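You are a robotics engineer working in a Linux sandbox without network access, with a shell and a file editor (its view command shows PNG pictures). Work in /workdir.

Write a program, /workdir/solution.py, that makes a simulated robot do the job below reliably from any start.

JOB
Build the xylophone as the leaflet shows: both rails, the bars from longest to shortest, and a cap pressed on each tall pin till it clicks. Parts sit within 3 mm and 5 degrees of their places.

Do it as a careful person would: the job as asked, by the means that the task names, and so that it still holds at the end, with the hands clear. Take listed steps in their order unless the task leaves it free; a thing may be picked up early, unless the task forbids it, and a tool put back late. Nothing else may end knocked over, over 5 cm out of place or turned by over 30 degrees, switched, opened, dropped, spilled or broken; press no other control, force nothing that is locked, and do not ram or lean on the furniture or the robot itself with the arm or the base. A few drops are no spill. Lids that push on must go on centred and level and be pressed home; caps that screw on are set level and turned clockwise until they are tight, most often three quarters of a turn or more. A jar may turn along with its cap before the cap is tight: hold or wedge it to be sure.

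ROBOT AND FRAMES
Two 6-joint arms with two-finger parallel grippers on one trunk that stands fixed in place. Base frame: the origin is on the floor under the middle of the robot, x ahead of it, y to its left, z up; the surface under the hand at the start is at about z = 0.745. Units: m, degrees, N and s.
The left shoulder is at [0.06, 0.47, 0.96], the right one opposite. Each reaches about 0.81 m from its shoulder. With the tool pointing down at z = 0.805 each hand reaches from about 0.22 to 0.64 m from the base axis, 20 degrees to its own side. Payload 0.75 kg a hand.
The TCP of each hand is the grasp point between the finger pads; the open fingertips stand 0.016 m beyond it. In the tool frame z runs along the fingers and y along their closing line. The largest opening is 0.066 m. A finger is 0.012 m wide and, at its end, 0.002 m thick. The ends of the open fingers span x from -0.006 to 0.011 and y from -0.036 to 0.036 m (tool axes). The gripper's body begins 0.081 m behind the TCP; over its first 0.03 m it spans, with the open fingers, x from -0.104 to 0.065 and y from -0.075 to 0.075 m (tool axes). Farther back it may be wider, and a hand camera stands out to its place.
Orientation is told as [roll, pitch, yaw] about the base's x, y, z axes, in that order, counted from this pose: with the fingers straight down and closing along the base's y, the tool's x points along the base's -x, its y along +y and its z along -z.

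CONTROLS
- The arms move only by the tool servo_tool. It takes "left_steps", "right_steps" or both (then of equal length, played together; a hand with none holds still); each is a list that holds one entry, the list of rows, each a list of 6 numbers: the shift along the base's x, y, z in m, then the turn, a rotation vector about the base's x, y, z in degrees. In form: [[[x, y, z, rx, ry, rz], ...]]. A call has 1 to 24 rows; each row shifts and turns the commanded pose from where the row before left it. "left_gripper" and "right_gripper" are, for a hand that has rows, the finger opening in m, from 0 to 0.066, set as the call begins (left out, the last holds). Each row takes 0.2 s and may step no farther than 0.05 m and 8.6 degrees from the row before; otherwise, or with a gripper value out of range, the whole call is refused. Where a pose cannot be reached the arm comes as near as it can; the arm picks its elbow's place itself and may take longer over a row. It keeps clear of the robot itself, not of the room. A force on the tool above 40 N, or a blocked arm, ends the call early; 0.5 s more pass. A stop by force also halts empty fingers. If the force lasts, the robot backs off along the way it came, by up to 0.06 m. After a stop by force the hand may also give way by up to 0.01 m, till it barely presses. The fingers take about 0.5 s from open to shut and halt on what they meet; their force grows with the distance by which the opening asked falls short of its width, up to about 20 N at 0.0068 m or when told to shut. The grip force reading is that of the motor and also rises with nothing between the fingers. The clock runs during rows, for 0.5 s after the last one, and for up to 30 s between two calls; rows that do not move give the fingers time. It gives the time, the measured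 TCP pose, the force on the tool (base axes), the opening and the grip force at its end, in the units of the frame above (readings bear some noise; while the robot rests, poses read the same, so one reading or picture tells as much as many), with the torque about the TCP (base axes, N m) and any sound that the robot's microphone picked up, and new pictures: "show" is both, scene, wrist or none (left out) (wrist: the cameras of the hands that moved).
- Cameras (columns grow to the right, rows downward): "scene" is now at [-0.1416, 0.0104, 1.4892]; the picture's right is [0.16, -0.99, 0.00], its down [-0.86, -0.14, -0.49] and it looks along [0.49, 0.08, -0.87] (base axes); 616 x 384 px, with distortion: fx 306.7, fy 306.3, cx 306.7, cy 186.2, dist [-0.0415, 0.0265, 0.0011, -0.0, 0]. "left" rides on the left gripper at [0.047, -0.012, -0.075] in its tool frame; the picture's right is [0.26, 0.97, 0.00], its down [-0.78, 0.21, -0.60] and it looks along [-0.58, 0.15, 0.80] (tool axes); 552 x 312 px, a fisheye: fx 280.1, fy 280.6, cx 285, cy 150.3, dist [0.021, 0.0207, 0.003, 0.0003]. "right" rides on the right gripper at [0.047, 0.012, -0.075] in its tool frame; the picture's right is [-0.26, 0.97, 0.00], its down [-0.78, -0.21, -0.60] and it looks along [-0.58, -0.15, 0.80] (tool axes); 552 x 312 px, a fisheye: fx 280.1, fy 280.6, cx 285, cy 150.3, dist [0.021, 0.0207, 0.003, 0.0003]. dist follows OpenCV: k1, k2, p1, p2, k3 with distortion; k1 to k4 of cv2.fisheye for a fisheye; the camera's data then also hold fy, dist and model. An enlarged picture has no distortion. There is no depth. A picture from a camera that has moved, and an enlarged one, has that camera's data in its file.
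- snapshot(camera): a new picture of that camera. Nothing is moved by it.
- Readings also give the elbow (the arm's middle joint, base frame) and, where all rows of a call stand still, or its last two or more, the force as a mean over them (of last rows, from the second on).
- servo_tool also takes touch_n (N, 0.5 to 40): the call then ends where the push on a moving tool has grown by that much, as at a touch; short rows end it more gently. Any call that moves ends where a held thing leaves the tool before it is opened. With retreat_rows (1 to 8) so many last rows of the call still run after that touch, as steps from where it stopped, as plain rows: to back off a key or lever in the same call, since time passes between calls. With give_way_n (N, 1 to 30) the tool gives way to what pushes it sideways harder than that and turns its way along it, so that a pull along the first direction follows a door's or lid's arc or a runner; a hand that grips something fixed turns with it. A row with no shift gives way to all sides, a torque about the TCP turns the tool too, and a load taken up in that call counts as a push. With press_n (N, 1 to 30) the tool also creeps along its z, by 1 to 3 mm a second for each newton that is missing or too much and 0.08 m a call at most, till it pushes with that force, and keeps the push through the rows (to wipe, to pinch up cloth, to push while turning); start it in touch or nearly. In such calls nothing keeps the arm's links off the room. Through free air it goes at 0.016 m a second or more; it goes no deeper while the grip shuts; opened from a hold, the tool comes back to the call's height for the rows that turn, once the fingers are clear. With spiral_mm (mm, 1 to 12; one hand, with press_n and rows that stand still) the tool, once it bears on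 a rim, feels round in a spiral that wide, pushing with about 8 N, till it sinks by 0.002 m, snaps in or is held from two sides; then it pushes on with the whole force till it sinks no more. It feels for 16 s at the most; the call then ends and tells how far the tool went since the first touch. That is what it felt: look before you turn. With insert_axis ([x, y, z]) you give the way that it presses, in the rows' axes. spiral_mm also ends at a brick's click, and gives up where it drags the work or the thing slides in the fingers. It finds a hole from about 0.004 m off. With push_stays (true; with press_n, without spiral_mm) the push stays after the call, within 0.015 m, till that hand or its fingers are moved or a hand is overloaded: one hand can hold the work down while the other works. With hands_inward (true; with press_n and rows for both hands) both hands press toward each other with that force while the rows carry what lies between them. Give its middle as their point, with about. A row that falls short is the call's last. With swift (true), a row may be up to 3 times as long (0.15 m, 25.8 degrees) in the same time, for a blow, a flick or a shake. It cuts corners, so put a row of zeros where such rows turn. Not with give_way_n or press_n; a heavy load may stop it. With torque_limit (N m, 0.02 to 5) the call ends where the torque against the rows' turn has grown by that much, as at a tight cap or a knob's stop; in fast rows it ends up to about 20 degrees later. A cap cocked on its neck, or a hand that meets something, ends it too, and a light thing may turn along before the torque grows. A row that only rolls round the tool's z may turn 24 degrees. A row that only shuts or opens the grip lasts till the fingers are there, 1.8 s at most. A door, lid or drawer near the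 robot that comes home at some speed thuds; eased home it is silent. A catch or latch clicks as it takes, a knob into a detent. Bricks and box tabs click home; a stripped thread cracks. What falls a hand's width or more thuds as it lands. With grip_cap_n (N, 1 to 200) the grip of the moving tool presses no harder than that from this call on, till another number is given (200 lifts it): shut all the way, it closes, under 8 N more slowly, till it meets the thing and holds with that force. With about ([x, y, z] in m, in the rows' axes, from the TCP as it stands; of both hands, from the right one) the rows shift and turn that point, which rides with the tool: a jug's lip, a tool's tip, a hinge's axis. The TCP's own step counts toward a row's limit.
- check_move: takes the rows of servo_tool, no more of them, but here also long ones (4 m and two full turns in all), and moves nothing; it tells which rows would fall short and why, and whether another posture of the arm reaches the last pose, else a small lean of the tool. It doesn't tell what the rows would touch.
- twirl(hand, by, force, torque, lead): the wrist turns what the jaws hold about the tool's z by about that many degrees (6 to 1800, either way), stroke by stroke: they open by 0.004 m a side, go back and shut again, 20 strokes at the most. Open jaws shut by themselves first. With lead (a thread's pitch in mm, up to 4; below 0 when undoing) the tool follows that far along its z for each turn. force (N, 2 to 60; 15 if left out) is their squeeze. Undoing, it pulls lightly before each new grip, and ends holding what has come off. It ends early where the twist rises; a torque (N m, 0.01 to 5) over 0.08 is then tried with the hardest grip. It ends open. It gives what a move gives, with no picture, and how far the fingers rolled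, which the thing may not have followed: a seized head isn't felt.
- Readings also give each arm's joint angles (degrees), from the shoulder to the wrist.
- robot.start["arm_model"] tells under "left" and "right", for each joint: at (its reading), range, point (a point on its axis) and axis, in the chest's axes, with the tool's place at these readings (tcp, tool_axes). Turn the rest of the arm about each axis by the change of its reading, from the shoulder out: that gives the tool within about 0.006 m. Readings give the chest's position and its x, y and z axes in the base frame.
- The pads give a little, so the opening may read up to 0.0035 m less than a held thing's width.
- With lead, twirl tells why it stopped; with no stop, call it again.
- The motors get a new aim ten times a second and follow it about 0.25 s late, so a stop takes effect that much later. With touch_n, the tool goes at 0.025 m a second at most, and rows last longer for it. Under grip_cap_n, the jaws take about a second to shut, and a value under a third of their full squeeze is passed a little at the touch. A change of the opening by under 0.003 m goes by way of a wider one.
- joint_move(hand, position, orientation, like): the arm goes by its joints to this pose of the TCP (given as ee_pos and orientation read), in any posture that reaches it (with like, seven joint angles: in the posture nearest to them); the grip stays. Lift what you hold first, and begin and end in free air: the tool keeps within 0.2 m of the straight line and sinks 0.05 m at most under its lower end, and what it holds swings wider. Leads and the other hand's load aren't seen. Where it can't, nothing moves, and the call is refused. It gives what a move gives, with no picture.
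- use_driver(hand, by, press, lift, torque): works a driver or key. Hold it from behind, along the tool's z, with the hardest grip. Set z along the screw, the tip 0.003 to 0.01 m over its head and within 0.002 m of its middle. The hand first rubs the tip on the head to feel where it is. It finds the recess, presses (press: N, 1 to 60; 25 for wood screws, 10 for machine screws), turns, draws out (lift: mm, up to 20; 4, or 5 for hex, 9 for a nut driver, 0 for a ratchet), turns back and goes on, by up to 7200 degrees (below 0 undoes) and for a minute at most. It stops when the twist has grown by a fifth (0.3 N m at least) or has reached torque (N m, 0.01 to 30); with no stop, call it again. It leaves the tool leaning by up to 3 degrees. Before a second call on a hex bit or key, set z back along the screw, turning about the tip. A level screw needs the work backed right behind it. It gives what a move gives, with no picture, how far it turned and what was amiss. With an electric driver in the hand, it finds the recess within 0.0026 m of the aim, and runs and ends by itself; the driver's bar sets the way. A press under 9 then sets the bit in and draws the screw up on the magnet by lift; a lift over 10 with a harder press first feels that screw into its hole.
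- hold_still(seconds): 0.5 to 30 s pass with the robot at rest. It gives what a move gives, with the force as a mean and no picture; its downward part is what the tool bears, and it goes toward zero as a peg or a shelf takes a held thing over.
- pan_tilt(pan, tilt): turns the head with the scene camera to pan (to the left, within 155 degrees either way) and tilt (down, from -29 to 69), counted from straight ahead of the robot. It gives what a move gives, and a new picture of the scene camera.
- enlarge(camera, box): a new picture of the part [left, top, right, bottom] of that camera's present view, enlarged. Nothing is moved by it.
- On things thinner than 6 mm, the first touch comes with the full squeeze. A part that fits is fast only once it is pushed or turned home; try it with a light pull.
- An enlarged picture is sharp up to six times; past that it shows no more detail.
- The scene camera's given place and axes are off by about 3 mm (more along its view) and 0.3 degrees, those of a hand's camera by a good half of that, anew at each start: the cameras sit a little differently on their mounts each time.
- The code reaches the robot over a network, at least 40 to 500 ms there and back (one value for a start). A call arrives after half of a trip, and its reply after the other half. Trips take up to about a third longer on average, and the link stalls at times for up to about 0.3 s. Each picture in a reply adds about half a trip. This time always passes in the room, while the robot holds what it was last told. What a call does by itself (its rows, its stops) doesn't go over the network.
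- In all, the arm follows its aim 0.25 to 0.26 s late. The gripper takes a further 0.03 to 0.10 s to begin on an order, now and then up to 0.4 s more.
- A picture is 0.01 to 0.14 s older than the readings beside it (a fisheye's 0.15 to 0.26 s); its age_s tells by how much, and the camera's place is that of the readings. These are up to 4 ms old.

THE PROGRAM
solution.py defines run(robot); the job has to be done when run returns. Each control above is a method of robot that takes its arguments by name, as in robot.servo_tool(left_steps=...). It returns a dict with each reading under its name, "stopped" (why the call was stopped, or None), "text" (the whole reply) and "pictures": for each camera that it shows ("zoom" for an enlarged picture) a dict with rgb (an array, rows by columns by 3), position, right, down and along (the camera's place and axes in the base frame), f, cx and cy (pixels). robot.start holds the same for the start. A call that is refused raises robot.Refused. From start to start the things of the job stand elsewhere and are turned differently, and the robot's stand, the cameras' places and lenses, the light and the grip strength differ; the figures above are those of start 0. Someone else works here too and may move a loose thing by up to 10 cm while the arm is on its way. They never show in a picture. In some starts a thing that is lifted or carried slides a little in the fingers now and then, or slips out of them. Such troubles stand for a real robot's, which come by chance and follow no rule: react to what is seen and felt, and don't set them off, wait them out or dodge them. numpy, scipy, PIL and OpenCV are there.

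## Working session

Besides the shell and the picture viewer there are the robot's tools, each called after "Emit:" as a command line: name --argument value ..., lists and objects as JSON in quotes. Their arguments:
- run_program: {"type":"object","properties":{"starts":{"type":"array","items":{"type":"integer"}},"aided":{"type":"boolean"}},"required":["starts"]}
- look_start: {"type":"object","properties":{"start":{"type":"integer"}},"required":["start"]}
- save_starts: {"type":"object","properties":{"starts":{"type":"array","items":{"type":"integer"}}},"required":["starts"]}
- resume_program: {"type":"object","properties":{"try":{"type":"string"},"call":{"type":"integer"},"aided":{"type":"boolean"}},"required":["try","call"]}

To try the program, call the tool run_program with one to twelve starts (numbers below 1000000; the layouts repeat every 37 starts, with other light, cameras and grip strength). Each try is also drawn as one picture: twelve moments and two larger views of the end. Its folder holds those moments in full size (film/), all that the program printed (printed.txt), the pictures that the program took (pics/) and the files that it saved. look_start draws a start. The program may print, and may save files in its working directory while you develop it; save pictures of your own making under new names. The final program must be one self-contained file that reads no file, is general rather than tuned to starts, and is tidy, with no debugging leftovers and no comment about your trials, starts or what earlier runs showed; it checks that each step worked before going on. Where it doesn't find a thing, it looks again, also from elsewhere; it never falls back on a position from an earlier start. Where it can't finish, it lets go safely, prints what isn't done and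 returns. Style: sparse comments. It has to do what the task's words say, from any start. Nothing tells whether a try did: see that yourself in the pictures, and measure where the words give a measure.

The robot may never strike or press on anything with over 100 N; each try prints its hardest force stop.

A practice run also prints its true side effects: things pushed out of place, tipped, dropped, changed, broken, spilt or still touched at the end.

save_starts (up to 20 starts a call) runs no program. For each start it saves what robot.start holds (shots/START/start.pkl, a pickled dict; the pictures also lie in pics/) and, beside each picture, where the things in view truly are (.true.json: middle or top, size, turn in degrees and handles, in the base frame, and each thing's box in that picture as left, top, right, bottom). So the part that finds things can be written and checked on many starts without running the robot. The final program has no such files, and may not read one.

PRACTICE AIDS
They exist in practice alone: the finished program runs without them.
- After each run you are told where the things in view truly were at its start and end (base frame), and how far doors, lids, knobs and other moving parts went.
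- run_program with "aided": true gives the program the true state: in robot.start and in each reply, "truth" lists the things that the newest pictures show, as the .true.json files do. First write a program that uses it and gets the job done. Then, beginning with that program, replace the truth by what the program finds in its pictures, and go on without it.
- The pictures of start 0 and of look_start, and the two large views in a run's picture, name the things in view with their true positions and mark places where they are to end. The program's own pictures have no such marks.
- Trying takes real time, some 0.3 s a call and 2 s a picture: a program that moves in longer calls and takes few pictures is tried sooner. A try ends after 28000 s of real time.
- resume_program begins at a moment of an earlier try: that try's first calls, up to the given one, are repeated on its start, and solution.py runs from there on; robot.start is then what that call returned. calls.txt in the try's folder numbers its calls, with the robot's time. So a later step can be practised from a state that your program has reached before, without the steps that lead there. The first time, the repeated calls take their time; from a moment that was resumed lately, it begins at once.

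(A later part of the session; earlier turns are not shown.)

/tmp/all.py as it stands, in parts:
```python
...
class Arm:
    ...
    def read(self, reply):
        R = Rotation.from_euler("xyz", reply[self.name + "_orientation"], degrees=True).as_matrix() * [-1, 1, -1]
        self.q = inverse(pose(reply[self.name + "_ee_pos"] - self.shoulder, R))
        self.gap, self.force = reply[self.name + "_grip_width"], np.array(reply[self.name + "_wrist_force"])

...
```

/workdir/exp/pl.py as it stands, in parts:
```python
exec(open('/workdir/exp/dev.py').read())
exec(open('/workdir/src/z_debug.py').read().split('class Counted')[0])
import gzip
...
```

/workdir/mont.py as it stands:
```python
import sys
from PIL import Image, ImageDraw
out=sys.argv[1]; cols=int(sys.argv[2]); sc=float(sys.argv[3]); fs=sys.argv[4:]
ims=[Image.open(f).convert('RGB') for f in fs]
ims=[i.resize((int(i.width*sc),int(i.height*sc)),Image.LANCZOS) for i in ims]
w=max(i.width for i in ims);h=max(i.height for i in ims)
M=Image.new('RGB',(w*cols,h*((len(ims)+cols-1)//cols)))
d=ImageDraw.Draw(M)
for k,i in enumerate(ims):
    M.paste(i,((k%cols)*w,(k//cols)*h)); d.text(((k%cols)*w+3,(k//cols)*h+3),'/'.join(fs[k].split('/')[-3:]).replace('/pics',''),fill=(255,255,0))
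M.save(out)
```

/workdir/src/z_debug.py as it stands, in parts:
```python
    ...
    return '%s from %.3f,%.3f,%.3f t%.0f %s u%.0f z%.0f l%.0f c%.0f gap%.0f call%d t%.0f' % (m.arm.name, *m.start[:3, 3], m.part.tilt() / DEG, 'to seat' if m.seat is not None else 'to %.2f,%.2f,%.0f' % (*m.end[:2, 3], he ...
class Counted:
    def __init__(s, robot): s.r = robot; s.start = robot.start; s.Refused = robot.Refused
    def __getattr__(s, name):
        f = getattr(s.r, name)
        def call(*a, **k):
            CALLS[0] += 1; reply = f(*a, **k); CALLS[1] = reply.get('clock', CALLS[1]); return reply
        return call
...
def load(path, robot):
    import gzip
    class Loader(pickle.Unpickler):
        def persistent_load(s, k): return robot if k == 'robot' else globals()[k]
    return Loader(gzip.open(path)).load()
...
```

Emit:
run_program --starts '[2,0]'

```text
start 2: the program ran to its end; ended at 181 s after 101 calls; force stops 0; side effects: xy back is still touched; picture: runs/025_start2/film.png
truly, at the start (base frame, m): xylophone base middle [0.542, -0.016, 0.772], turned -91.0 degrees; walnut pin rail middle [0.372, -0.014, 0.776], turned -91.0 degrees; maple pin rail middle [0.424, -0.045, 0.771], turned 84.0 degrees; longest padauk bar middle [0.605, 0.283, 0.762], turned -91.0 degrees; second padauk bar middle [0.491, 0.281, 0.762], turned -91.0 degrees; third padauk bar middle [0.548, 0.276, 0.762], turned -91.0 degrees; fourth padauk bar middle [0.422, 0.388, 0.762], turned 97.0 degrees; fifth padauk bar middle [0.579, -0.399, 0.762], turned -178.0 degrees; sixth padauk bar middle [0.426, -0.311, 0.762], turned -85.0 degrees; seventh padauk bar middle [0.676, -0.306, 0.758], turned -151.0 degrees; shortest padauk bar middle [0.382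, -0.433, 0.758], turned -161.0 degrees; pin cap middle [0.311, 0.14, 0.763], turned 76.0 degrees; pin cap middle [0.359, 0.213, 0.763], turned 140.0 degrees; pin cap middle [0.286, 0.284, 0.752], turned -163.0 degrees; pin cap middle [0.341, 0.343, 0.763], turned -95.0 degrees; pin cap middle [0.296, -0.352, 0.752], turned 90.0 degrees
truly, at the end (base frame, m): xylophone base middle [0.542, -0.016, 0.772], turned -91.0 degrees; walnut pin rail middle [0.372, -0.014, 0.776], turned -91.0 degrees; maple pin rail middle [0.579, -0.007, 0.813], turned 86.0 degrees; longest padauk bar middle [0.605, 0.283, 0.762], turned -91.0 degrees; second padauk bar middle [0.491, 0.281, 0.762], turned -91.0 degrees; third padauk bar middle [0.548, 0.276, 0.762], turned -91.0 degrees; fourth padauk bar middle [0.422, 0.388, 0.762], turned 97.0 degrees; fifth padauk bar middle [0.579, -0.399, 0.762], turned -178.0 degrees; sixth padauk bar middle [0.426, -0.311, 0.762], turned -85.0 degrees; seventh padauk bar middle [0.676, -0.306, 0.758], turned -151.0 degrees; shortest padauk bar middle [0.382, -0.433, 0.758], turned -161.0 degrees; pin cap middle [0.311, 0.14, 0.763], turned 76.0 degrees; pin cap middle [0.359, 0.213, 0.763], turned 140.0 degrees; pin cap middle [0.286, 0.284, 0.752], turned -163.0 degrees; pin cap middle [0.341, 0.343, 0.763], turned -95.0 degrees; pin cap middle [0.296, -0.352, 0.752], turned 90.0 degrees
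exit done

start 0: the program ran to its end; ended at 178 s after 102 calls; force stops 0; side effects: xy back is still touched; picture: runs/025_start0/film.png
truly, at the start (base frame, m): xylophone base middle [0.535, -0.02, 0.772], turned -90.0 degrees; walnut pin rail middle [0.365, -0.02, 0.776], turned -90.0 degrees; maple pin rail middle [0.418, -0.02, 0.771], turned -90.0 degrees; longest padauk bar middle [0.62, 0.287, 0.762], turned 65.0 degrees; second padauk bar middle [0.481, 0.276, 0.762], turned -90.0 degrees; third padauk bar middle [0.538, 0.273, 0.762], turned -90.0 degrees; fourth padauk bar middle [0.424, 0.269, 0.762], turned -90.0 degrees; fifth padauk bar middle [0.573, -0.36, 0.762], turned 79.0 degrees; sixth padauk bar middle [0.393, -0.408, 0.762], turned -12.0 degrees; seventh padauk bar middle [0.667, -0.332, 0.758], turned 122.0 degrees; shortest padauk bar middle [0.481, -0.294, 0.762], turned -90.0 degrees; pin cap middle [0.36, 0.184, 0.763], turned -157.0 degrees; pin cap middle [0.306, 0.03, 0.763], turned 110.0 degrees; pin cap middle [0.319, 0.14, 0.763], turned 66.0 degrees; pin cap middle [0.421, 0.389, 0.752], turned -180.0 degrees; pin cap middle [0.326, -0.05, 0.763], turned -55.0 degrees
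truly, at the end (base frame, m): xylophone base middle [0.535, -0.02, 0.772], turned -90.0 degrees; walnut pin rail middle [0.365, -0.02, 0.776], turned -90.0 degrees; maple pin rail middle [0.577, -0.016, 0.829], turned -93.0 degrees; longest padauk bar middle [0.62, 0.287, 0.762], turned 65.0 degrees; second padauk bar middle [0.481, 0.276, 0.762], turned -90.0 degrees; third padauk bar middle [0.538, 0.273, 0.762], turned -90.0 degrees; fourth padauk bar middle [0.424, 0.269, 0.762], turned -90.0 degrees; fifth padauk bar middle [0.573, -0.36, 0.762], turned 79.0 degrees; sixth padauk bar middle [0.393, -0.408, 0.762], turned -11.0 degrees; seventh padauk bar middle [0.667, -0.332, 0.758], turned 122.0 degrees; shortest padauk bar middle [0.481, -0.294, 0.762], turned -90.0 degrees; pin cap middle [0.36, 0.184, 0.763], turned -157.0 degrees; pin cap middle [0.306, 0.03, 0.763], turned 110.0 degrees; pin cap middle [0.319, 0.14, 0.763], turned 67.0 degrees; pin cap middle [0.421, 0.389, 0.752], turned -180.0 degrees; pin cap middle [0.326, -0.05, 0.763], turned -55.0 degrees
exit done
```

```bash
cd /workdir; grep -E '^q |RAW' runs/025_start2/log.txt | sed 's/RAW //'; grep -E '^q |RAW' runs/025_start0/log.txt | sed 's/RAW //' | head -30; ls runs/025_start2/*.gz
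```

```text
q [25.8 57.0 46.4 30.9 65.0 108.7]
same cmd [0.0 0.0 0.0] tcp [-0.5 1.5 2.0] rot [1.0 -0.9 0.5] dq [1.4 -1.6 -0.4 0.2 0.2 1.2] [-9.7 -4.1 1.3]
same cmd [0.0 0.0 0.0] tcp [0.4 2.1 4.9] rot [2.8 -3.6 -0.1] dq [1.4 -3.4 -1.8 0.5 0.0 1.7] [-1.9 -0.4 2.8]
same cmd [0.0 0.0 0.0] tcp [-1.5 1.5 0.6] rot [1.0 0.8 1.5] dq [1.5 -1.5 2.1 1.5 -0.2 -0.5] [-12.3 -6.6 1.7]
same cmd [0.0 0.0 0.0] tcp [-1.8 1.3 1.2] rot [1.0 0.8 1.5] dq [1.4 -3.1 4.1 1.6 -0.5 -0.8] [-15.3 -7.4 0.1]
same cmd [0.0 0.0 0.0] tcp [-2.7 0.8 0.1] rot [0.1 1.7 2.1] dq [1.5 -4.2 8.1 1.6 -1.7 -2.1] [-15.6 -7.6 1.2]
x cmd [0.5 0.0 0.0] tcp [-2.3 1.3 0.6] rot [0.1 2.6 2.5] dq [1.6 -1.8 2.4 1.1 2.0 -0.2] [-17.0 -9.1 -0.3]
x cmd [1.0 0.0 0.0] tcp [-1.2 1.9 0.9] rot [1.0 0.8 2.5] dq [1.6 0.2 -1.8 1.1 2.2 -0.0] [-7.1 -3.3 0.4]
x cmd [1.5 0.0 0.0] tcp [-1.7 1.6 1.4] rot [0.1 1.7 2.0] dq [1.8 -1.2 -0.3 0.2 2.8 1.3] [-17.2 -9.1 0.9]
x cmd [2.0 0.0 0.0] tcp [-0.8 2.2 1.9] rot [1.0 0.8 2.4] dq [1.7 1.0 -5.4 0.4 4.5 1.6] [-9.2 -4.5 1.4]
y cmd [2.0 0.5 0.0] tcp [0.5 2.4 1.5] rot [1.0 0.8 2.3] dq [1.3 5.4 -13.3 -0.3 7.7 3.2] [-10.4 -5.9 1.7]
y cmd [2.0 1.0 0.0] tcp [0.2 2.3 1.6] rot [0.1 1.7 0.8] dq [1.6 4.6 -12.2 -1.3 7.6 5.5] [-11.0 -6.5 1.2]
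y cmd [2.0 1.5 0.0] tcp [-0.4 2.2 -0.5] rot [0.2 3.4 2.9] dq [1.4 6.8 -12.4 0.0 8.4 2.9] [-18.8 -9.8 0.4]
y cmd [2.0 2.0 0.0] tcp [1.1 2.8 3.0] rot [0.9 -1.0 0.3] dq [1.9 4.1 -13.7 -1.7 6.5 5.9] [-9.5 -5.4 2.4]
z2 cmd [2.0 2.0 -2.0] tcp [0.7 2.9 -0.3] rot [0.1 0.8 0.3] dq [2.1 7.3 -13.9 -1.5 5.5 5.5] [-10.4 -4.9 2.5]
z2 cmd [2.0 2.0 -4.0] tcp [1.6 3.0 -0.1] rot [1.0 -1.0 -0.7] dq [1.9 7.6 -14.5 -1.3 3.7 5.3] [-4.9 -1.6 1.8]
z2 cmd [2.0 2.0 -6.0] tcp [2.2 3.6 -1.6] rot [1.9 -1.9 -0.1] dq [2.0 10.6 -17.1 -0.3 2.5 4.0] [-7.1 -3.4 2.4]
z2 cmd [2.0 2.0 -8.0] tcp [2.0 3.5 -3.4] rot [1.9 -1.9 -0.1] dq [2.0 11.2 -14.8 0.4 0.0 2.3] [-4.7 -2.3 1.2]
z.5 cmd [2.0 2.0 -8.5] tcp [2.0 3.6 -3.6] rot [1.9 -1.9 -0.1] dq [2.1 11.5 -15.0 0.4 -0.1 2.3] [-4.6 -2.7 1.9]
z.5 cmd [2.0 2.0 -9.0] tcp [1.7 3.5 -4.7] rot [1.9 -1.9 -0.0] dq [2.1 11.3 -12.4 0.9 -2.1 1.0] [-6.1 -2.1 1.7]
z.5 cmd [2.0 2.0 -9.5] tcp [1.9 3.7 -6.1] rot [1.9 -2.7 0.5] dq [2.3 12.8 -12.6 1.0 -3.8 -0.3] [6.0 2.3 2.2]
z.5 cmd [2.0 2.0 -10.0] tcp [1.6 3.7 -6.5] rot [1.9 -2.7 0.6] dq [2.4 12.2 -10.7 1.3 -5.0 -0.9] [5.9 2.9 0.7]
z.5 cmd [2.0 2.0 -10.5] tcp [1.6 3.6 -7.6] rot [1.9 -2.7 -0.4] dq [2.4 12.4 -9.0 1.6 -7.2 -1.1] [5.4 2.4 2.3]
z.5 cmd [2.0 2.0 -11.0] tcp [1.5 3.7 -8.1] rot [1.9 -2.7 0.6] dq [2.4 13.5 -10.1 1.8 -6.6 -2.0] [5.9 1.8 1.2]
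z.5 cmd [2.0 2.0 -11.5] tcp [1.2 3.8 -8.2] rot [1.9 -2.7 0.6] dq [2.7 12.8 -8.6 2.0 -7.4 -2.3] [5.2 2.1 1.3]
z.5 cmd [2.0 2.0 -12.0] tcp [1.0 3.8 -8.5] rot [1.9 -2.7 0.6] dq [2.7 12.5 -7.3 2.2 -8.3 -2.8] [5.2 1.6 1.7]
wait cmd [2.0 2.0 -12.0] tcp [0.9 3.9 -8.9] rot [1.9 -2.7 0.7] dq [2.9 12.6 -6.9 2.3 -8.9 -3.0] [-0.6 0.8 1.5]
wait cmd [2.0 2.0 -12.0] tcp [0.7 3.9 -9.3] rot [1.9 -1.8 1.2] dq [2.8 13.4 -7.5 2.7 -8.0 -3.3] [1.1 -0.6 1.9]
wait cmd [2.0 2.0 -12.0] tcp [0.6 3.8 -9.8] rot [1.9 -1.8 1.2] dq [2.7 13.3 -6.5 3.0 -8.8 -3.9] [1.0 0.5 0.1]
up cmd [2.0 2.0 0.0] tcp [-2.0 3.6 -10.0] rot [0.5 7.6 0.7] dq [2.9 14.1 -8.1 3.6 -0.1 1.5] [3.5 2.1 -3.9]
same cmd [2.0 2.0 0.0] tcp [-0.7 3.6 3.1] rot [1.0 -0.1 2.8] dq [3.0 2.0 -9.6 -0.8 6.2 3.9] [-8.4 -3.9 0.7]
same cmd [2.0 2.0 0.0] tcp [-1.2 3.4 -0.3] rot [-0.8 3.5 2.8] dq [3.1 6.4 -12.3 -1.3 8.1 5.1] [-18.5 -9.9 1.2]
y.5 cmd [2.0 2.5 0.0] tcp [-0.9 3.6 -0.2] rot [0.2 2.5 2.4] dq [3.0 6.1 -11.6 -0.5 6.6 4.5] [-14.9 -7.7 0.9]
y.5 cmd [2.0 3.0 0.0] tcp [-0.8 3.7 -0.2] rot [0.2 2.5 2.4] dq [3.1 6.5 -12.5 -0.7 6.9 4.8] [-15.0 -7.9 1.0]
y.5 cmd [2.0 3.5 0.0] tcp [-0.5 4.0 -0.0] rot [0.1 1.7 1.8] dq [3.4 6.7 -13.2 -1.2 6.3 5.6] [-13.5 -7.8 1.2]
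y.5 cmd [2.0 4.0 0.0] tcp [-0.4 4.2 -0.0] rot [0.1 1.7 1.8] dq [3.5 7.3 -14.4 -1.3 6.7 6.0] [-18.2 -10.5 -0.3]
y.5 cmd [2.0 4.5 0.0] tcp [-0.1 4.4 0.1] rot [1.0 0.8 2.3] dq [3.4 7.6 -14.8 -0.5 6.1 4.7] [-19.2 -10.2 -0.2]
y.5 cmd [2.0 5.0 0.0] tcp [0.2 5.5 0.2] rot [1.0 0.8 3.3] dq [4.2 10.5 -20.9 -1.2 8.9 6.3] [-19.5 -10.6 0.0]
y.5 cmd [2.0 5.5 0.0] tcp [0.3 5.7 -0.0] rot [1.0 0.8 3.2] dq [4.3 11.3 -21.9 -1.3 9.1 6.6] [-19.6 -10.9 0.0]
y.5 cmd [2.0 6.0 0.0] tcp [-0.5 7.5 -0.6] rot [1.1 1.6 3.7] dq [6.1 13.0 -24.2 -1.3 9.6 8.4] [-16.0 -9.0 -0.3]
y.5 cmd [2.0 6.5 0.0] tcp [-0.5 7.7 -0.5] rot [1.1 0.7 3.3] dq [6.4 12.2 -22.8 -1.6 8.0 8.5] [-14.6 -8.7 0.4]
y.5 cmd [2.0 7.0 0.0] tcp [-0.5 7.8 -0.5] rot [1.1 0.7 4.2] dq [6.4 12.9 -24.2 -1.6 9.1 8.0] [-13.8 -7.2 0.3]
y.5 cmd [2.0 7.5 0.0] tcp [-0.3 8.0 -0.0] rot [1.1 0.7 3.2] dq [6.6 12.6 -24.6 -2.0 9.1 9.5] [-19.2 -9.8 1.1]
y.5 cmd [2.0 8.0 0.0] tcp [-0.3 8.1 -0.0] rot [1.1 0.7 3.2] dq [6.7 12.8 -24.9 -2.0 9.1 9.6] [-18.3 -10.9 -0.2]
y.5 cmd [2.0 8.5 0.0] tcp [-0.0 8.3 1.1] rot [1.1 0.7 3.2] dq [6.8 13.2 -27.8 -2.6 11.3 11.1] [-19.5 -10.1 1.1]
y.5 cmd [2.0 9.0 0.0] tcp [0.1 9.5 1.7] rot [1.1 0.7 3.1] dq [7.8 14.9 -32.4 -3.4 13.3 13.6] [-19.1 -10.4 -0.1]
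x.5 cmd [1.5 9.0 0.0] tcp [-0.4 10.2 1.5] rot [1.0 -0.2 3.6] dq [8.7 14.1 -30.4 -3.5 11.4 13.0] [-11.4 -6.5 1.6]
x.5 cmd [1.0 9.0 0.0] tcp [0.1 10.4 1.5] rot [2.0 -2.0 2.6] dq [8.7 13.5 -28.8 -3.0 8.3 12.4] [1.2 0.4 0.4]
x.5 cmd [0.5 9.0 0.0] tcp [0.5 10.6 1.6] rot [2.0 -2.0 2.6] dq [8.7 14.9 -32.0 -3.4 9.7 13.3] [6.0 1.8 0.7]
x.5 cmd [0.0 9.0 0.0] tcp [-0.3 10.9 0.1] rot [2.0 -2.0 2.7] dq [9.4 14.0 -27.2 -2.6 6.1 11.8] [9.0 3.9 1.0]
x.5 cmd [-0.5 9.0 0.0] tcp [-1.4 10.0 -2.7] rot [0.2 0.7 1.3] dq [9.3 13.9 -22.1 -2.9 3.9 12.1] [11.3 4.9 -0.3]
x.5 cmd [-1.0 9.0 0.0] tcp [-1.6 10.0 -3.1] rot [0.2 1.5 1.8] dq [9.2 14.6 -22.8 -2.5 4.8 11.8] [12.4 4.6 -0.6]
x.5 cmd [-1.5 9.0 0.0] tcp [-1.7 10.0 -3.2] rot [0.2 1.5 1.8] dq [9.2 14.4 -22.1 -2.4 4.4 11.6] [11.5 4.8 -0.4]
x.5 cmd [-2.0 9.0 0.0] tcp [-3.3 9.5 -7.5] rot [-2.5 4.2 -0.5] dq [10.1 14.2 -14.3 -3.4 -0.7 12.8] [15.4 6.9 -2.2]
x.5 cmd [-2.5 9.0 0.0] tcp [-4.4 9.4 -9.1] rot [-0.3 7.5 -1.4] dq [9.5 13.8 -9.5 0.8 -2.6 11.0] [20.6 9.9 -3.2]
x.5 cmd [-3.0 9.0 0.0] tcp [-4.5 9.5 -9.1] rot [-0.3 7.5 -1.4] dq [9.6 13.6 -9.3 0.8 -2.7 11.0] [19.3 8.9 -2.8]
x.5 cmd [-3.5 9.0 0.0] tcp [-4.6 9.5 -9.1] rot [-0.3 7.5 -1.4] dq [9.7 13.3 -8.7 0.9 -3.0 10.9] [18.6 8.6 -3.7]
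x.5 cmd [-4.0 9.0 0.0] tcp [-4.7 9.5 -9.2] rot [-0.3 7.5 -1.4] dq [9.7 13.1 -8.1 1.0 -3.4 10.7] [20.1 9.1 -2.7]
x.5 cmd [-4.5 9.0 0.0] tcp [-5.4 9.6 -9.8] rot [0.8 8.3 -2.8] dq [9.9 11.3 -2.9 2.9 -6.7 10.1] [21.2 10.7 -3.8]
x.5 cmd [-5.0 9.0 0.0] tcp [-6.2 9.3 -9.8] rot [-0.2 8.3 -3.7] dq [10.3 8.5 2.4 2.2 -9.2 10.5] [20.7 10.0 -4.0]
q [26.5 54.3 51.8 29.8 61.5 105.4]
same cmd [0.0 0.0 0.0] tcp [2.5 -5.0 14.4] rot [1.9 -9.5 -4.5] dq [-4.5 -20.4 12.1 -2.4 -1.3 0.1] [-14.1 -7.2 1.1]
same cmd [0.0 0.0 0.0] tcp [3.3 -4.5 16.0] rot [2.9 -11.2 -2.5] dq [-4.6 -19.7 7.9 -2.2 1.0 -1.2] [-11.9 -5.5 1.2]
same cmd [0.0 0.0 0.0] tcp [2.7 -4.9 15.3] rot [1.9 -10.4 -3.0] dq [-4.5 -20.5 10.4 -2.7 0.2 -0.8] [-15.3 -8.8 0.2]
same cmd [0.0 0.0 0.0] tcp [2.7 -4.9 15.8] rot [2.9 -10.4 -3.0] dq [-4.8 -21.1 11.0 -1.6 0.1 -1.5] [-14.1 -6.8 0.5]
same cmd [0.0 0.0 0.0] tcp [2.7 -5.0 15.7] rot [2.9 -10.4 -3.0] dq [-4.9 -21.1 11.2 -1.5 -0.0 -1.7] [-13.2 -6.2 1.3]
x cmd [0.5 0.0 0.0] tcp [3.8 -4.5 18.3] rot [3.9 -13.8 -3.1] dq [-4.8 -22.4 9.2 -2.2 -0.3 -1.4] [-7.9 -4.0 1.5]
x cmd [1.0 0.0 0.0] tcp [4.3 -5.2 16.6] rot [2.9 -12.1 -4.0] dq [-5.5 -19.7 6.9 -2.8 0.9 -0.3] [-9.6 -4.9 1.2]
x cmd [1.5 0.0 0.0] tcp [3.7 -5.2 15.2] rot [1.9 -9.5 -2.5] dq [-5.4 -17.4 4.7 -3.0 3.9 -0.3] [-14.7 -8.1 0.1]
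x cmd [2.0 0.0 0.0] tcp [5.1 -4.9 16.8] rot [2.9 -12.1 -2.1] dq [-5.7 -16.7 0.5 -3.2 4.9 -0.6] [-10.7 -5.3 1.9]
y cmd [2.0 0.5 0.0] tcp [5.0 -5.4 16.0] rot [1.9 -10.4 -4.0] dq [-5.9 -16.3 0.9 -4.1 5.0 1.8] [-13.1 -7.3 0.9]
y cmd [2.0 1.0 0.0] tcp [5.1 -4.9 16.2] rot [2.9 -11.3 -3.6] dq [-5.7 -16.2 0.8 -3.1 4.2 0.8] [-12.2 -6.4 0.6]
y cmd [2.0 1.5 0.0] tcp [6.7 -3.8 19.3] rot [3.9 -15.6 -4.1] dq [-5.1 -16.8 -3.8 -4.6 4.3 2.6] [-3.3 -2.5 1.7]
y cmd [2.0 2.0 0.0] tcp [3.9 -4.8 15.2] rot [1.9 -8.7 -3.0] dq [-5.2 -16.0 2.0 -3.3 5.5 1.5] [-17.0 -8.0 0.2]
z2 cmd [2.0 2.0 -2.0] tcp [4.5 -4.8 14.1] rot [1.9 -9.5 -4.5] dq [-5.2 -15.0 2.1 -3.4 3.0 1.9] [-14.1 -6.8 1.4]
z2 cmd [2.0 2.0 -4.0] tcp [4.5 -4.5 11.6] rot [0.9 -8.7 -5.0] dq [-4.7 -12.1 1.1 -4.0 1.9 2.6] [-15.8 -7.7 0.3]
z2 cmd [2.0 2.0 -6.0] tcp [6.0 -3.7 12.2] rot [3.9 -13.8 -4.1] dq [-4.9 -12.0 0.8 -1.8 -2.5 -1.8] [-0.6 -0.8 2.3]
z2 cmd [2.0 2.0 -8.0] tcp [6.3 -3.5 12.0] rot [3.9 -14.7 -3.6] dq [-4.8 -11.2 -0.2 -2.0 -2.9 -2.4] [-3.2 -1.1 1.4]
z.5 cmd [2.0 2.0 -8.5] tcp [6.0 -3.6 10.0] rot [4.0 -13.8 -4.0] dq [-4.8 -10.2 1.7 -1.1 -4.9 -3.2] [-6.2 -2.4 1.0]
z.5 cmd [2.0 2.0 -9.0] tcp [5.8 -3.5 8.9] rot [3.9 -13.8 -5.0] dq [-4.5 -10.1 3.8 -0.7 -7.4 -3.2] [-6.7 -3.8 2.0]
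z.5 cmd [2.0 2.0 -9.5] tcp [5.8 -3.4 8.8] rot [4.0 -13.8 -4.0] dq [-4.5 -9.5 2.8 -0.6 -6.5 -4.0] [-7.5 -3.3 1.2]
z.5 cmd [2.0 2.0 -10.0] tcp [6.3 -3.2 8.1] rot [3.9 -13.8 -5.0] dq [-4.5 -7.9 1.0 -0.9 -6.9 -2.9] [-6.2 -3.4 1.9]
z.5 cmd [2.0 2.0 -10.5] tcp [6.2 -3.1 8.0] rot [3.9 -13.8 -5.0] dq [-4.4 -8.0 1.3 -0.8 -7.2 -2.9] [-6.7 -3.2 1.9]
z.5 cmd [2.0 2.0 -11.0] tcp [6.8 -2.7 7.7] rot [5.0 -16.4 -4.6] dq [-4.2 -7.7 1.8 -0.0 -10.1 -5.2] [4.3 3.1 1.4]
z.5 cmd [2.0 2.0 -11.5] tcp [6.6 -2.8 7.8] rot [5.0 -16.4 -4.6] dq [-4.2 -8.4 3.0 0.1 -10.5 -5.5] [-2.3 -1.8 1.4]
z.5 cmd [2.0 2.0 -12.0] tcp [6.6 -2.8 7.6] rot [5.0 -15.5 -4.1] dq [-4.4 -7.4 1.4 0.3 -9.0 -5.4] [-0.6 -0.9 1.8]
wait cmd [2.0 2.0 -12.0] tcp [6.5 -2.8 6.8] rot [5.0 -15.5 -4.0] dq [-4.4 -7.0 2.2 0.6 -10.1 -6.1] [-0.5 -1.5 2.1]
wait cmd [2.0 2.0 -12.0] tcp [6.3 -2.7 6.5] rot [5.0 -15.5 -4.0] dq [-4.2 -7.2 3.1 0.8 -10.8 -6.3] [-0.6 0.0 1.7]
wait cmd [2.0 2.0 -12.0] tcp [6.2 -2.8 6.5] rot [5.0 -14.7 -3.5] dq [-4.4 -6.7 2.2 1.0 -9.3 -6.4] [-2.0 -1.6 1.3]
up cmd [2.0 2.0 0.0] tcp [2.2 -3.8 5.5] rot [0.0 -4.3 0.5] dq [-3.9 -6.5 2.0 -1.5 2.4 -3.3] [-5.4 -3.0 -3.4]
runs/025_start2/state0013.gz
runs/025_start2/state0036.gz
```

```bash
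cd /workdir; awk '/MOVE the maple/{n++} n==1' runs/023_start9/log.txt | grep -v -E '^travel|fingers 0' | cut -c1-170 | head -40; echo; awk '/TROUBLE the maple rail does not/,/MOVE the walnut/' runs/023_start2/log.txt | cut -c1-170 | head -40
```

```text
MOVE the maple rail left from 0.422,0.025,0.756 t0 to seat u-91 z9 l30 c0 gap30 call13 t14
orient 0.90 602 [9.3 -15.5 8.0 -0.5 -2.9 -0.8] True [-0.8 0.3 -1.2 2.4 -0.7 -1.1] [-1.2 -2.5 -2.5]
  pic 2 orient
orient 0.88 834 [-5.7 2.4 -3.9 1.1 1.0 0.6] True [-1.4 0.3 -0.6 3.2 -0.7 -2.7] [1.1 -2.3 -0.6]
  pic 3 orient
orient 0.85 758 [0.7 -0.7 0.4 0.1 -0.2 -0.0] True [-1.5 0.2 -0.4 3.3 -0.7 -2.8] [1.7 -2.7 -0.8]
  pic 4 orient
orient 0.79 414 [-1.1 -0.0 -0.3 -0.5 -0.6 0.0] True
sight the maple rail 0.84 287 0.54 bra:0.80 gre:0.75 hol:1.00 map:1.00 [0.0 1.0 0.9 0.2 0.1 -0.1]
  pic 5 sight the maple rail
  at grip 0.49 [0.6 0.0 -0.4 -0.2 0.1 -0.2]
  gripped 17.00 [1.7 -2.1 0.1 0.4 0.3 -0.0]
  searched for the held part
held 0.66 233 0.57 bra:0.65 gre:0.52 hol:0.48 map:0.99 [0.6 2.3 -0.1 -0.3 -0.2 -0.2] gap 17.00
  pic 6 held?
TROUBLE the maple rail is not seen in the fingers
  put down [0.0 -1.2 -0.8 -0.1 0.1 -0.3]
survey 17 loose; 7 caps []
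  pic 7 survey

TROUBLE the maple rail does not go onto its pins
travel right 10 [-3.9 -2.4 4.1 0.5 -0.3 0.6]
  put down [0.2 1.9 2.2 0.3 -0.1 0.1]
travel right 21 [2.6 1.3 -2.3 0.5 -0.8 -0.3]
survey 17 loose; 8 caps ['bar 7']
  pic 16 survey
MOVE the maple rail right from 0.410,-0.020,0.756 t0 to seat u-104 z9 l18 c3 gap23 call122 t199
travel right 22 [-1.9 -3.0 1.7 0.6 -0.6 -0.5]
orient 0.50 292 [1.0 -0.0 1.2 0.4 0.7 -0.1] False
  pic 17 orient
sight the maple rail 0.90 267 0.50 bra:0.71 gre:0.89 hol:1.00 map:1.00 [0.2 1.5 -0.5 1.2 0.4 0.2]
  pic 18 sight the maple rail
   !! stopped in row 4 (right hand): the force on the tool passed its limit at 45 N (the readings are from after the stop); the commanded pose is now the measured one Non
  at grip 13.39 [12.7 5.7 -13.5 -1.5 1.6 -0.1]
TROUBLE the fingers are stopped on their way down
travel right 23 [-0.6 -2.8 0.7 0.1 -0.1 0.2]
survey 18 loose; 8 caps []
  pic 19 survey
MOVE the maple rail right from 0.408,-0.020,0.755 t1 to seat u-104 z9 l25 c2 gap23 call143 t228
travel right 21 [-3.1 -3.2 0.9 0.7 -0.6 0.0]
orient 0.59 355 [-0.7 -0.4 -0.5 -0.1 0.7 0.1] True
sight the maple rail 0.92 298 0.53 bra:0.75 gre:0.92 hol:1.00 map:1.00 [0.2 -0.2 0.9 0.3 -0.3 -0.0]
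  pic 20 sight the maple rail
   !! stopped in row 1 (right hand): the force on the tool passed its limit at 40 N (the readings are from after the stop); the commanded pose is now the measured one Non
  at grip 10.22 [9.0 5.1 -13.6 -1.0 1.2 -0.5]
TROUBLE the fingers are stopped on their way down
travel right 21 [1.2 0.6 -2.0 0.4 -1.1 -0.2]
survey 18 loose; 8 caps []
  pic 21 survey
MOVE the maple rail right from 0.408,-0.020,0.756 t1 to seat u-104 z9 l25 c2 gap23 call164 t255
travel right 21 [0.2 -2.1 0.7 -0.1 -0.0 -0.1]
orient 0.54 325 [0.4 0.0 1.4 0.4 -0.0 -0.0] True
sight the maple rail 0.88 277 0.48 bra:0.74 gre:0.85 hol:1.00 map:1.00 [0.1 0.0 -0.0 -0.1 0.1 0.0]
  pic 22 sight the maple rail
  at grip 0.74 [-0.5 -0.5 0.7 0.1 -0.1 0.1]
  gripped 17.70 [-0.9 -0.8 0.6 0.3 -0.1 -0.1]
held 0.77 241 0.60 bra:0.53 gre:0.79 hol:0.25 map:0.99 [-0.2 0.9 -0.1 0.2 -0.5 -0.1] gap 17.70
  pic 23 held
travel right 11 [1.6 -1.0 0.6 0.3 -0.5 -0.2]
held 0.59 160 0.54 bra:0.80 gre:0.79 hol:0.31 map:0.13 [0.1 0.2 -0.2 -0.2 0.2 0.2] gap 17.70
```

```bash
cd /workdir; python3 mont.py /tmp/m.png 3 1 runs/023_start9/d005.jpg runs/023_start9/d006.jpg runs/023_start2/d017.jpg runs/023_start2/d018.jpg runs/023_start2/d020.jpg runs/023_start2/d022.jpg; python3 - <<'E'
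import cv2,numpy as np
a=[cv2.imread(p)[80:620,350:2050] for p in ('runs/023_start2/d016.jpg','runs/023_start5/d001.jpg')]
cv2.imwrite('/tmp/n.jpg',np.vstack(a))
E
```

```text
(no output)
```

View /tmp/m.png

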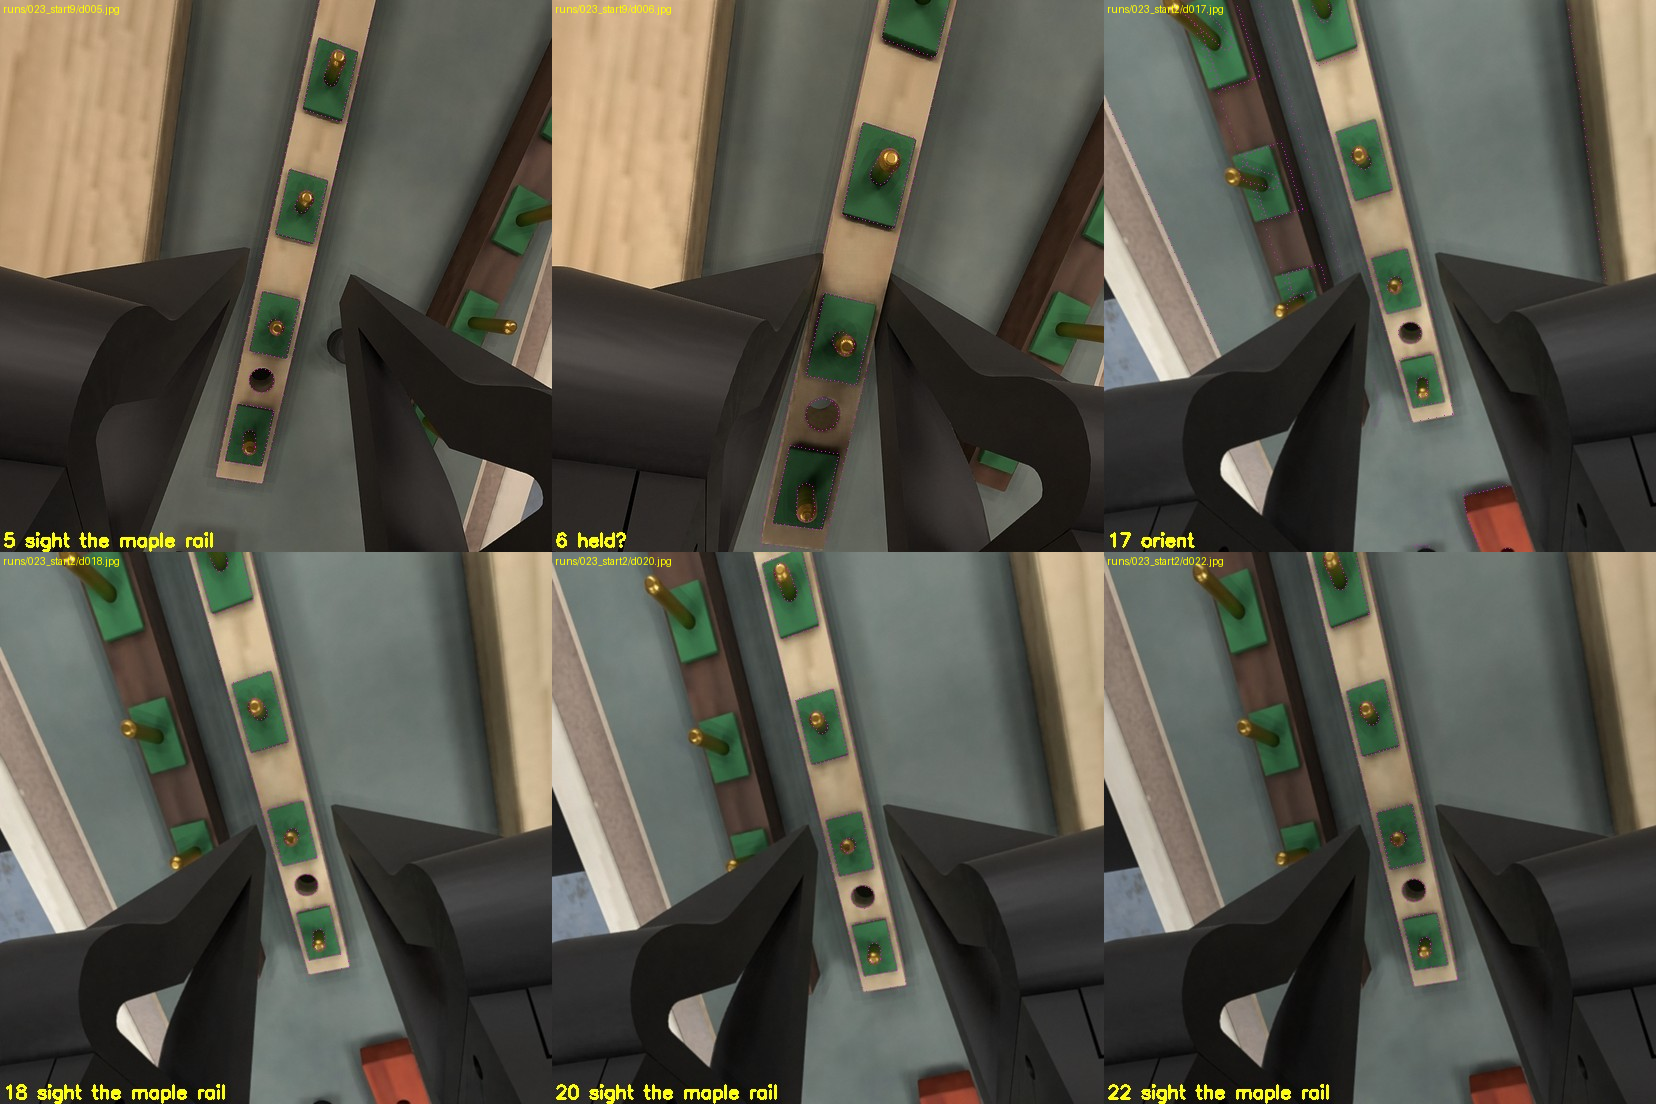

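View /tmp/n.jpg

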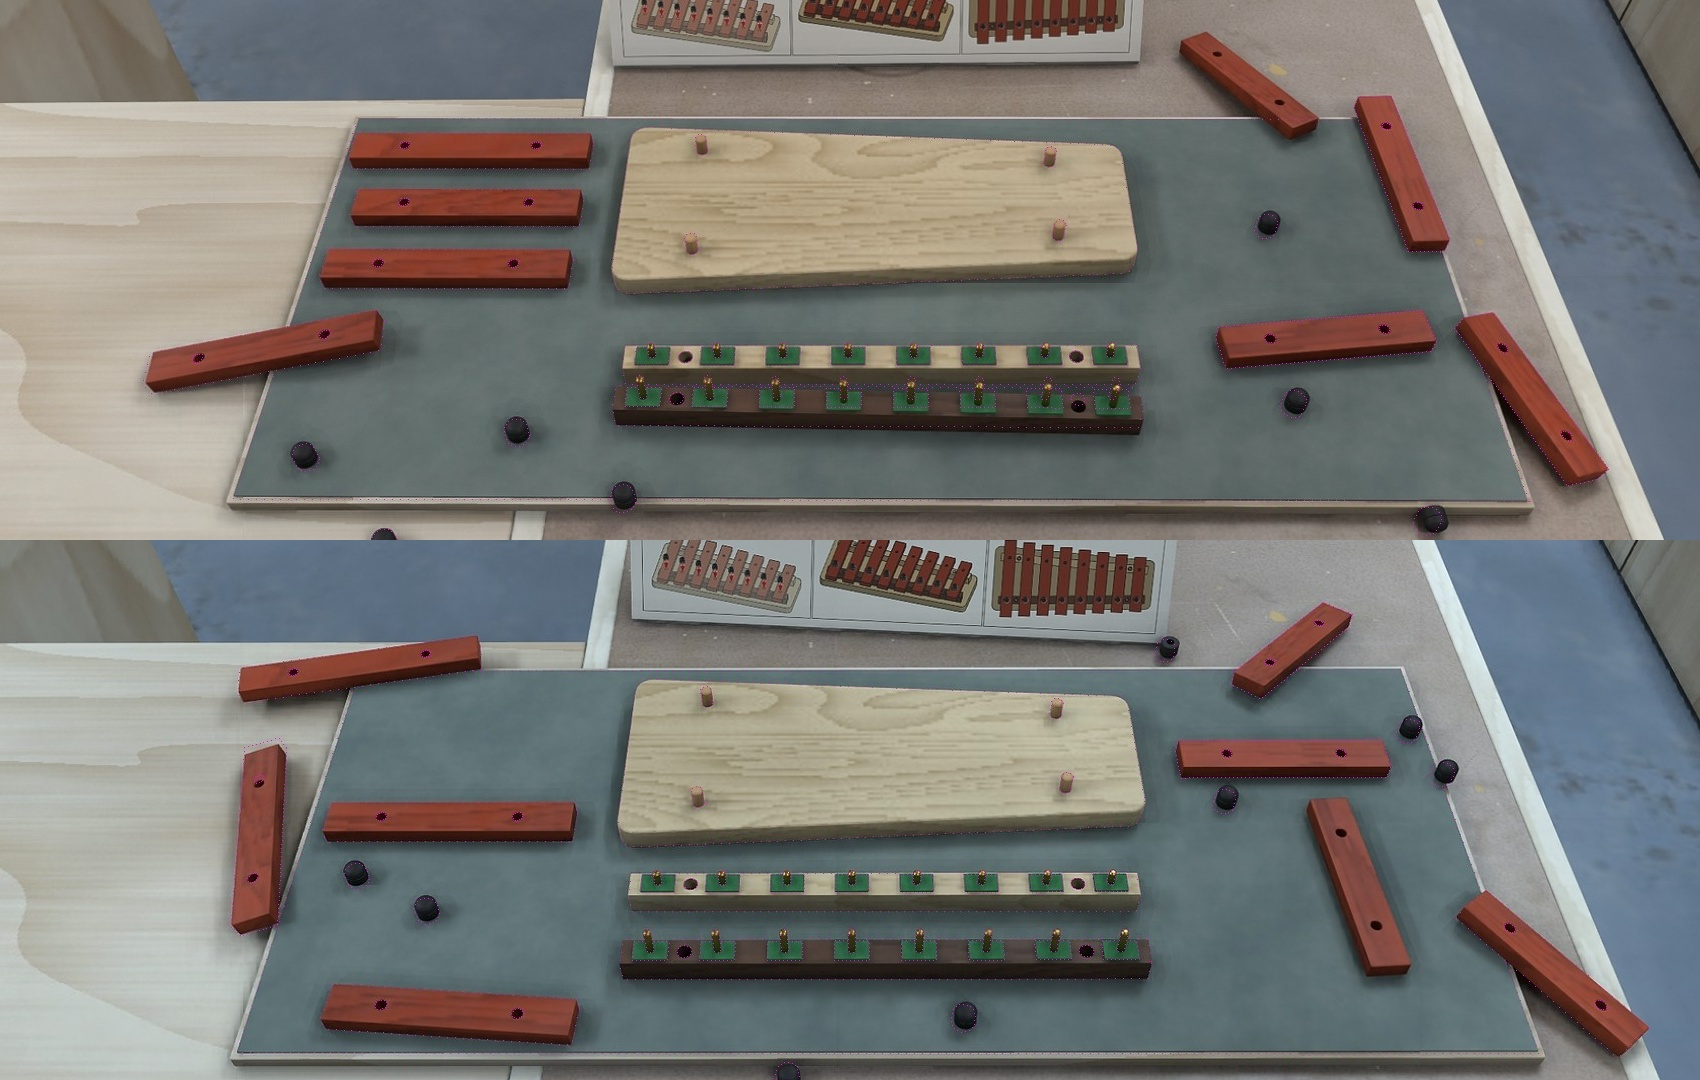

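```bash
cd /workdir; cat exp/dev.py exp/sv.py; ls runs/023_start5/pics | head -14; grep -n pan_tilt runs/023_start2/calls.txt | cut -c1-80; du -sh runs; df -h . | tail -1
```

```text
import sys,pickle,glob
sys.path.insert(0,'/workdir/exp')
import lib0
src=''.join(open(f).read() for f in sorted(glob.glob('/workdir/src/[a-y]_*.py')))
open('/tmp/all.py','w').write(src)
exec(compile(src,'/tmp/all.py','exec'))
np.set_printoptions(precision=2,suppress=True,linewidth=200)
def draw(view,C,shapes,im=None,col=(255,0,255),sc=1,cover=()):
    if im is None: im=cv2.resize(view.rgb,None,fx=sc,fy=sc,interpolation=cv2.INTER_CUBIC)
    for kind,X,n,w in outline(view,C,shapes,cover,step=3):
        for u in view.pixels(apply(C,X)):
            x,y=np.round((u+0.5)*sc-0.5).astype(int)
            if 0<=y<im.shape[0] and 0<=x<im.shape[1]: im[y,x]=col
    return im
def grid(ims,cols,f='/tmp/m.png'):
    h=max(i.shape[0] for i in ims);w=max(i.shape[1] for i in ims)
    M=np.zeros((h*((len(ims)+cols-1)//cols),w*cols,3),np.uint8)
    for k,i in enumerate(ims): M[k//cols*h:k//cols*h+i.shape[0],k%cols*w:k%cols*w+i.shape[1]]=i
    cv2.imwrite(f,M[...,::-1])
exec(open('/workdir/exp/dev.py').read())
import json,time
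names=['longest','second','third','fourth','fifth','sixth','seventh','shortest']
def truth(s):
    seen={}
    for c in ['scene','left','right']:
        for t in json.load(open(f'shots/{s%37}/pics/000_{c}.true.json'))['things']: seen[(t['name'],tuple(t['centre']))]=t
    return list(seen.values())
ims=[]
for s in map(int,sys.argv[1:]):
    L=pickle.load(open(f'runs/005_start{s}/log.pkl','rb'))
    v=stitch([r['pictures']['zoom'] for t,r in L if t=='zoom']); t0=time.time()
    S=Search(v); f=S.base(*S.mat(),base_shapes()); v.T=shifted(v.T,v.T[:3,2]*(MAT-f.T[2,3])/v.T[2,2]); mat,size=S.mat(); floor=bare_floor(); raise_to(floor,apply(mat,block(0,0,0,0,*size)))
    base=Part('base','base',base_shapes(),(0.147,0.36,BASE_H)); f=S.base(mat,size,base.shapes); base.T=f.T; S.take(base.T,base.shapes)
    rails=[Part('rail',n,rail_shapes(n),(RAIL_L,RAIL_W,PAD_TOP),rail_place(n)) for n in('maple','walnut')]
    bars=[Part('bar',names[i],bar_shapes(i),(BAR_L[i],BAR_W,BAR_H),bar_place(i)) for i in range(8)]
    G=Ground(floor,[base]); t1=time.time(); S.rails(rails,G); t2=time.time(); S.bars(bars,G); t3=time.time(); al=np.zeros(CELLS,np.float32); raise_to(al,apply(mat,block(0,0,0,0,size[0]+.11,size[1]+.36))); caps=S.caps(G,al>0)
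    print(s,'mat',mat[:2,3].round(3)*1000,size*1000,'%.1f'%(heading(mat[:,0])/DEG),'base',f.share,'caps',len(caps),'t %.1f %.1f %.1f %.1f'%(t1-t0,t2-t1,t3-t2,time.time()-t3))
    im=v.rgb.copy(); T=truth(s); o=[]
    for p in [base]+rails+bars:
        if p.T is None: o.append(p.name+' MISSING'); continue
        t=[t for t in T if p.name in t['name']][0]; draw(v,inv(v.T)@p.T,p.shapes,im); fit=S.lay(p.T,p.shapes,[1e-4]*6,(2,))
        e=(p.middle()[:2]-t['centre'][:2])*1000
        o.append('%s %.0f,%.0f t%.0f/%d s%.2f'%(p.name[:3],*e,p.tilt()/DEG,t['tilt'],fit.share))
    print('   ',' | '.join(o))
    for c in caps: cv2.circle(im,tuple(np.int32(v.project(c))),22,(255,255,0),2)
    cv2.polylines(im,[np.int32(v.project(apply(mat,block(0,0,0,0,*size)[[0,2,6,4]])))],True,(0,255,255))
    ims.append(cv2.resize(im[50:,200:2200],None,fx=.45,fy=.45,interpolation=cv2.INTER_AREA))
grid(ims,2)
000_left.json
000_left.png
000_right.json
000_right.png
000_scene.json
000_scene.png
005_scene.json
005_scene.png
006_zoom.json
006_zoom.png
007_zoom.json
007_zoom.png
008_zoom.json
008_zoom.png
5:5 13.4 s pan_tilt
114:114 198.9 s pan_tilt
135:135 228.5 s pan_tilt
156:156 254.8 s pan_tilt
294:294 456.5 s pan_tilt
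472:472 731.0 s pan_tilt
906M	runs
/dev/vda        252G  2.4G   79G   3% /
```

```bash
cd /workdir; cat runs/023_start5/pics/006_zoom.json; echo; cat > exp/pano.py <<'E'
exec(open('/workdir/exp/dev.py').read())
import json,time,os,re
exec(open('/workdir/src/z_debug.py').read().split('class Counted')[0].replace('def draw','def _draw'))
def pic(f):
    d=json.load(open(f[:-4]+'.json')); d['rgb']=cv2.imread(f)[...,::-1].copy(); return d
def panos(run):
    out=[]
    for l in open(run+'/calls.txt'):
        if 'pan_tilt' in l:
            k=int(l.split()[0]); fs=[f'{run}/pics/{k+i:03d}_zoom.png' for i in range(1,9)]
            if all(map(os.path.exists,fs)): out.append((k,fs))
    return out
def truth(s):
    seen={}
    for c in ['scene','left','right']:
        for t in json.load(open(f'/workdir/shots/{s%37}/pics/000_{c}.true.json'))['things']: seen[(t['name'],tuple(t['centre']))]=t
    return list(seen.values())
E
python3 - <<'E'
exec(open('/workdir/exp/pano.py').read())
for r in sorted(glob.glob('runs/*')):
    p=panos(r)
    if p: print(r[5:],[k for k,_ in p],end='; ')
E
```

```text
{"position": [-0.1301, 0.0, 1.502], "right": [0.0005, -1.0, 0.0], "down": [-0.7665, -0.0004, -0.6422], "along": [0.6422, 0.0003, -0.7665], "f": 1367.8, "cx": 1173.9, "cy": 351.8, "age_s": 0.087}Traceback (most recent call last):
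  File "<stdin>", line 3, in <module>
  File "<string>", line 8, in panos
FileNotFoundError: [Errno 2] No such file or directory: 'runs/002_start1/calls.txt'
```

```bash
cd /workdir; sed -i "s|    for l in open(run+'/calls.txt'):|    for l in (open(run+'/calls.txt') if os.path.exists(run+'/calls.txt') else []):|" exp/pano.py; python3 - <<'E'
exec(open('/workdir/exp/pano.py').read())
for r in sorted(glob.glob('runs/*')):
    p=panos(r)
    if p: print(r[5:],[k for k,_ in p],end='; ')
E
```

```text
023_start2 [135]; 
```

```bash
cd /workdir; ls runs/023_start2/pics | grep png | tr '\n' ' ' | cut -c1-900; echo; head -16 runs/023_start2/calls.txt; ls runs/022_start1/pics | grep png | head -14 | tr '\n' ' '; ls runs/005_start7/pics runs/005_start7| head -30 | tr '\n' ' '; ls -d runs/005*
```

```text
000_left.png 000_right.png 000_scene.png 007_scene.png 008_zoom.png 009_zoom.png 010_zoom.png 011_zoom.png 012_zoom.png 013_zoom.png 014_zoom.png 015_zoom.png 019_zoom.png 020_zoom.png 027_zoom.png 033_zoom.png 039_zoom.png 049_zoom.png 052_zoom.png 057_zoom.png 069_zoom.png 078_zoom.png 087_zoom.png 093_zoom.png 105_zoom.png 112_zoom.png 122_zoom.png 135_scene.png 136_zoom.png 137_zoom.png 138_zoom.png 139_zoom.png 140_zoom.png 141_zoom.png 142_zoom.png 143_zoom.png 147_zoom.png 158_scene.png 159_zoom.png 160_zoom.png 161_zoom.png 162_zoom.png 163_zoom.png 164_zoom.png 165_zoom.png 166_zoom.png 169_zoom.png 180_scene.png 181_zoom.png 182_zoom.png 183_zoom.png 184_zoom.png 185_zoom.png 186_zoom.png 187_zoom.png 188_zoom.png 192_zoom.png 201_zoom.png 203_zoom.png 208_zoom.png 216_zoom.png 219_zoom.png 225_zoom.png 226_zoom.png 231_zoom.png 235_zoom.png 240_zoom.png 248_zoom.png 251_zoom.p

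1 4.8 s servo_tool
2 5.8 s servo_tool
3 10.5 s servo_tool
4 12.3 s servo_tool
5 13.4 s pan_tilt
6 13.8 s enlarge
7 14.0 s enlarge
8 14.2 s enlarge
9 14.4 s enlarge
10 14.6 s enlarge
11 14.8 s enlarge
12 15.0 s enlarge
13 15.2 s enlarge
14 50.0 s servo_tool
15 51.8 s servo_tool
16 51.9 s enlarge
000_left.png 000_right.png 000_scene.png 007_scene.png 008_zoom.png 009_zoom.png 010_zoom.png 011_zoom.png 012_zoom.png 013_zoom.png 014_zoom.png 015_zoom.png 019_zoom.png 020_zoom.png runs/005_start7: calls.txt film film.png log.pkl pics printed.txt solution.py  runs/005_start7/pics: 000_left.json 000_left.png 000_right.json 000_right.png 000_scene.json 000_scene.png 002_scene.json 002_scene.png 003_zoom.json 003_zoom.png 004_zoom.json 004_zoom.png 005_zoom.json 005_zoom.png 006_zoom.json 006_zoom.png 007_zoom.json 007_zoom.png 008_zoom.json 008_zoom.png runs/005_start0
runs/005_start1
runs/005_start10
runs/005_start11
runs/005_start17
runs/005_start6
runs/005_start7
runs/005_start9
```

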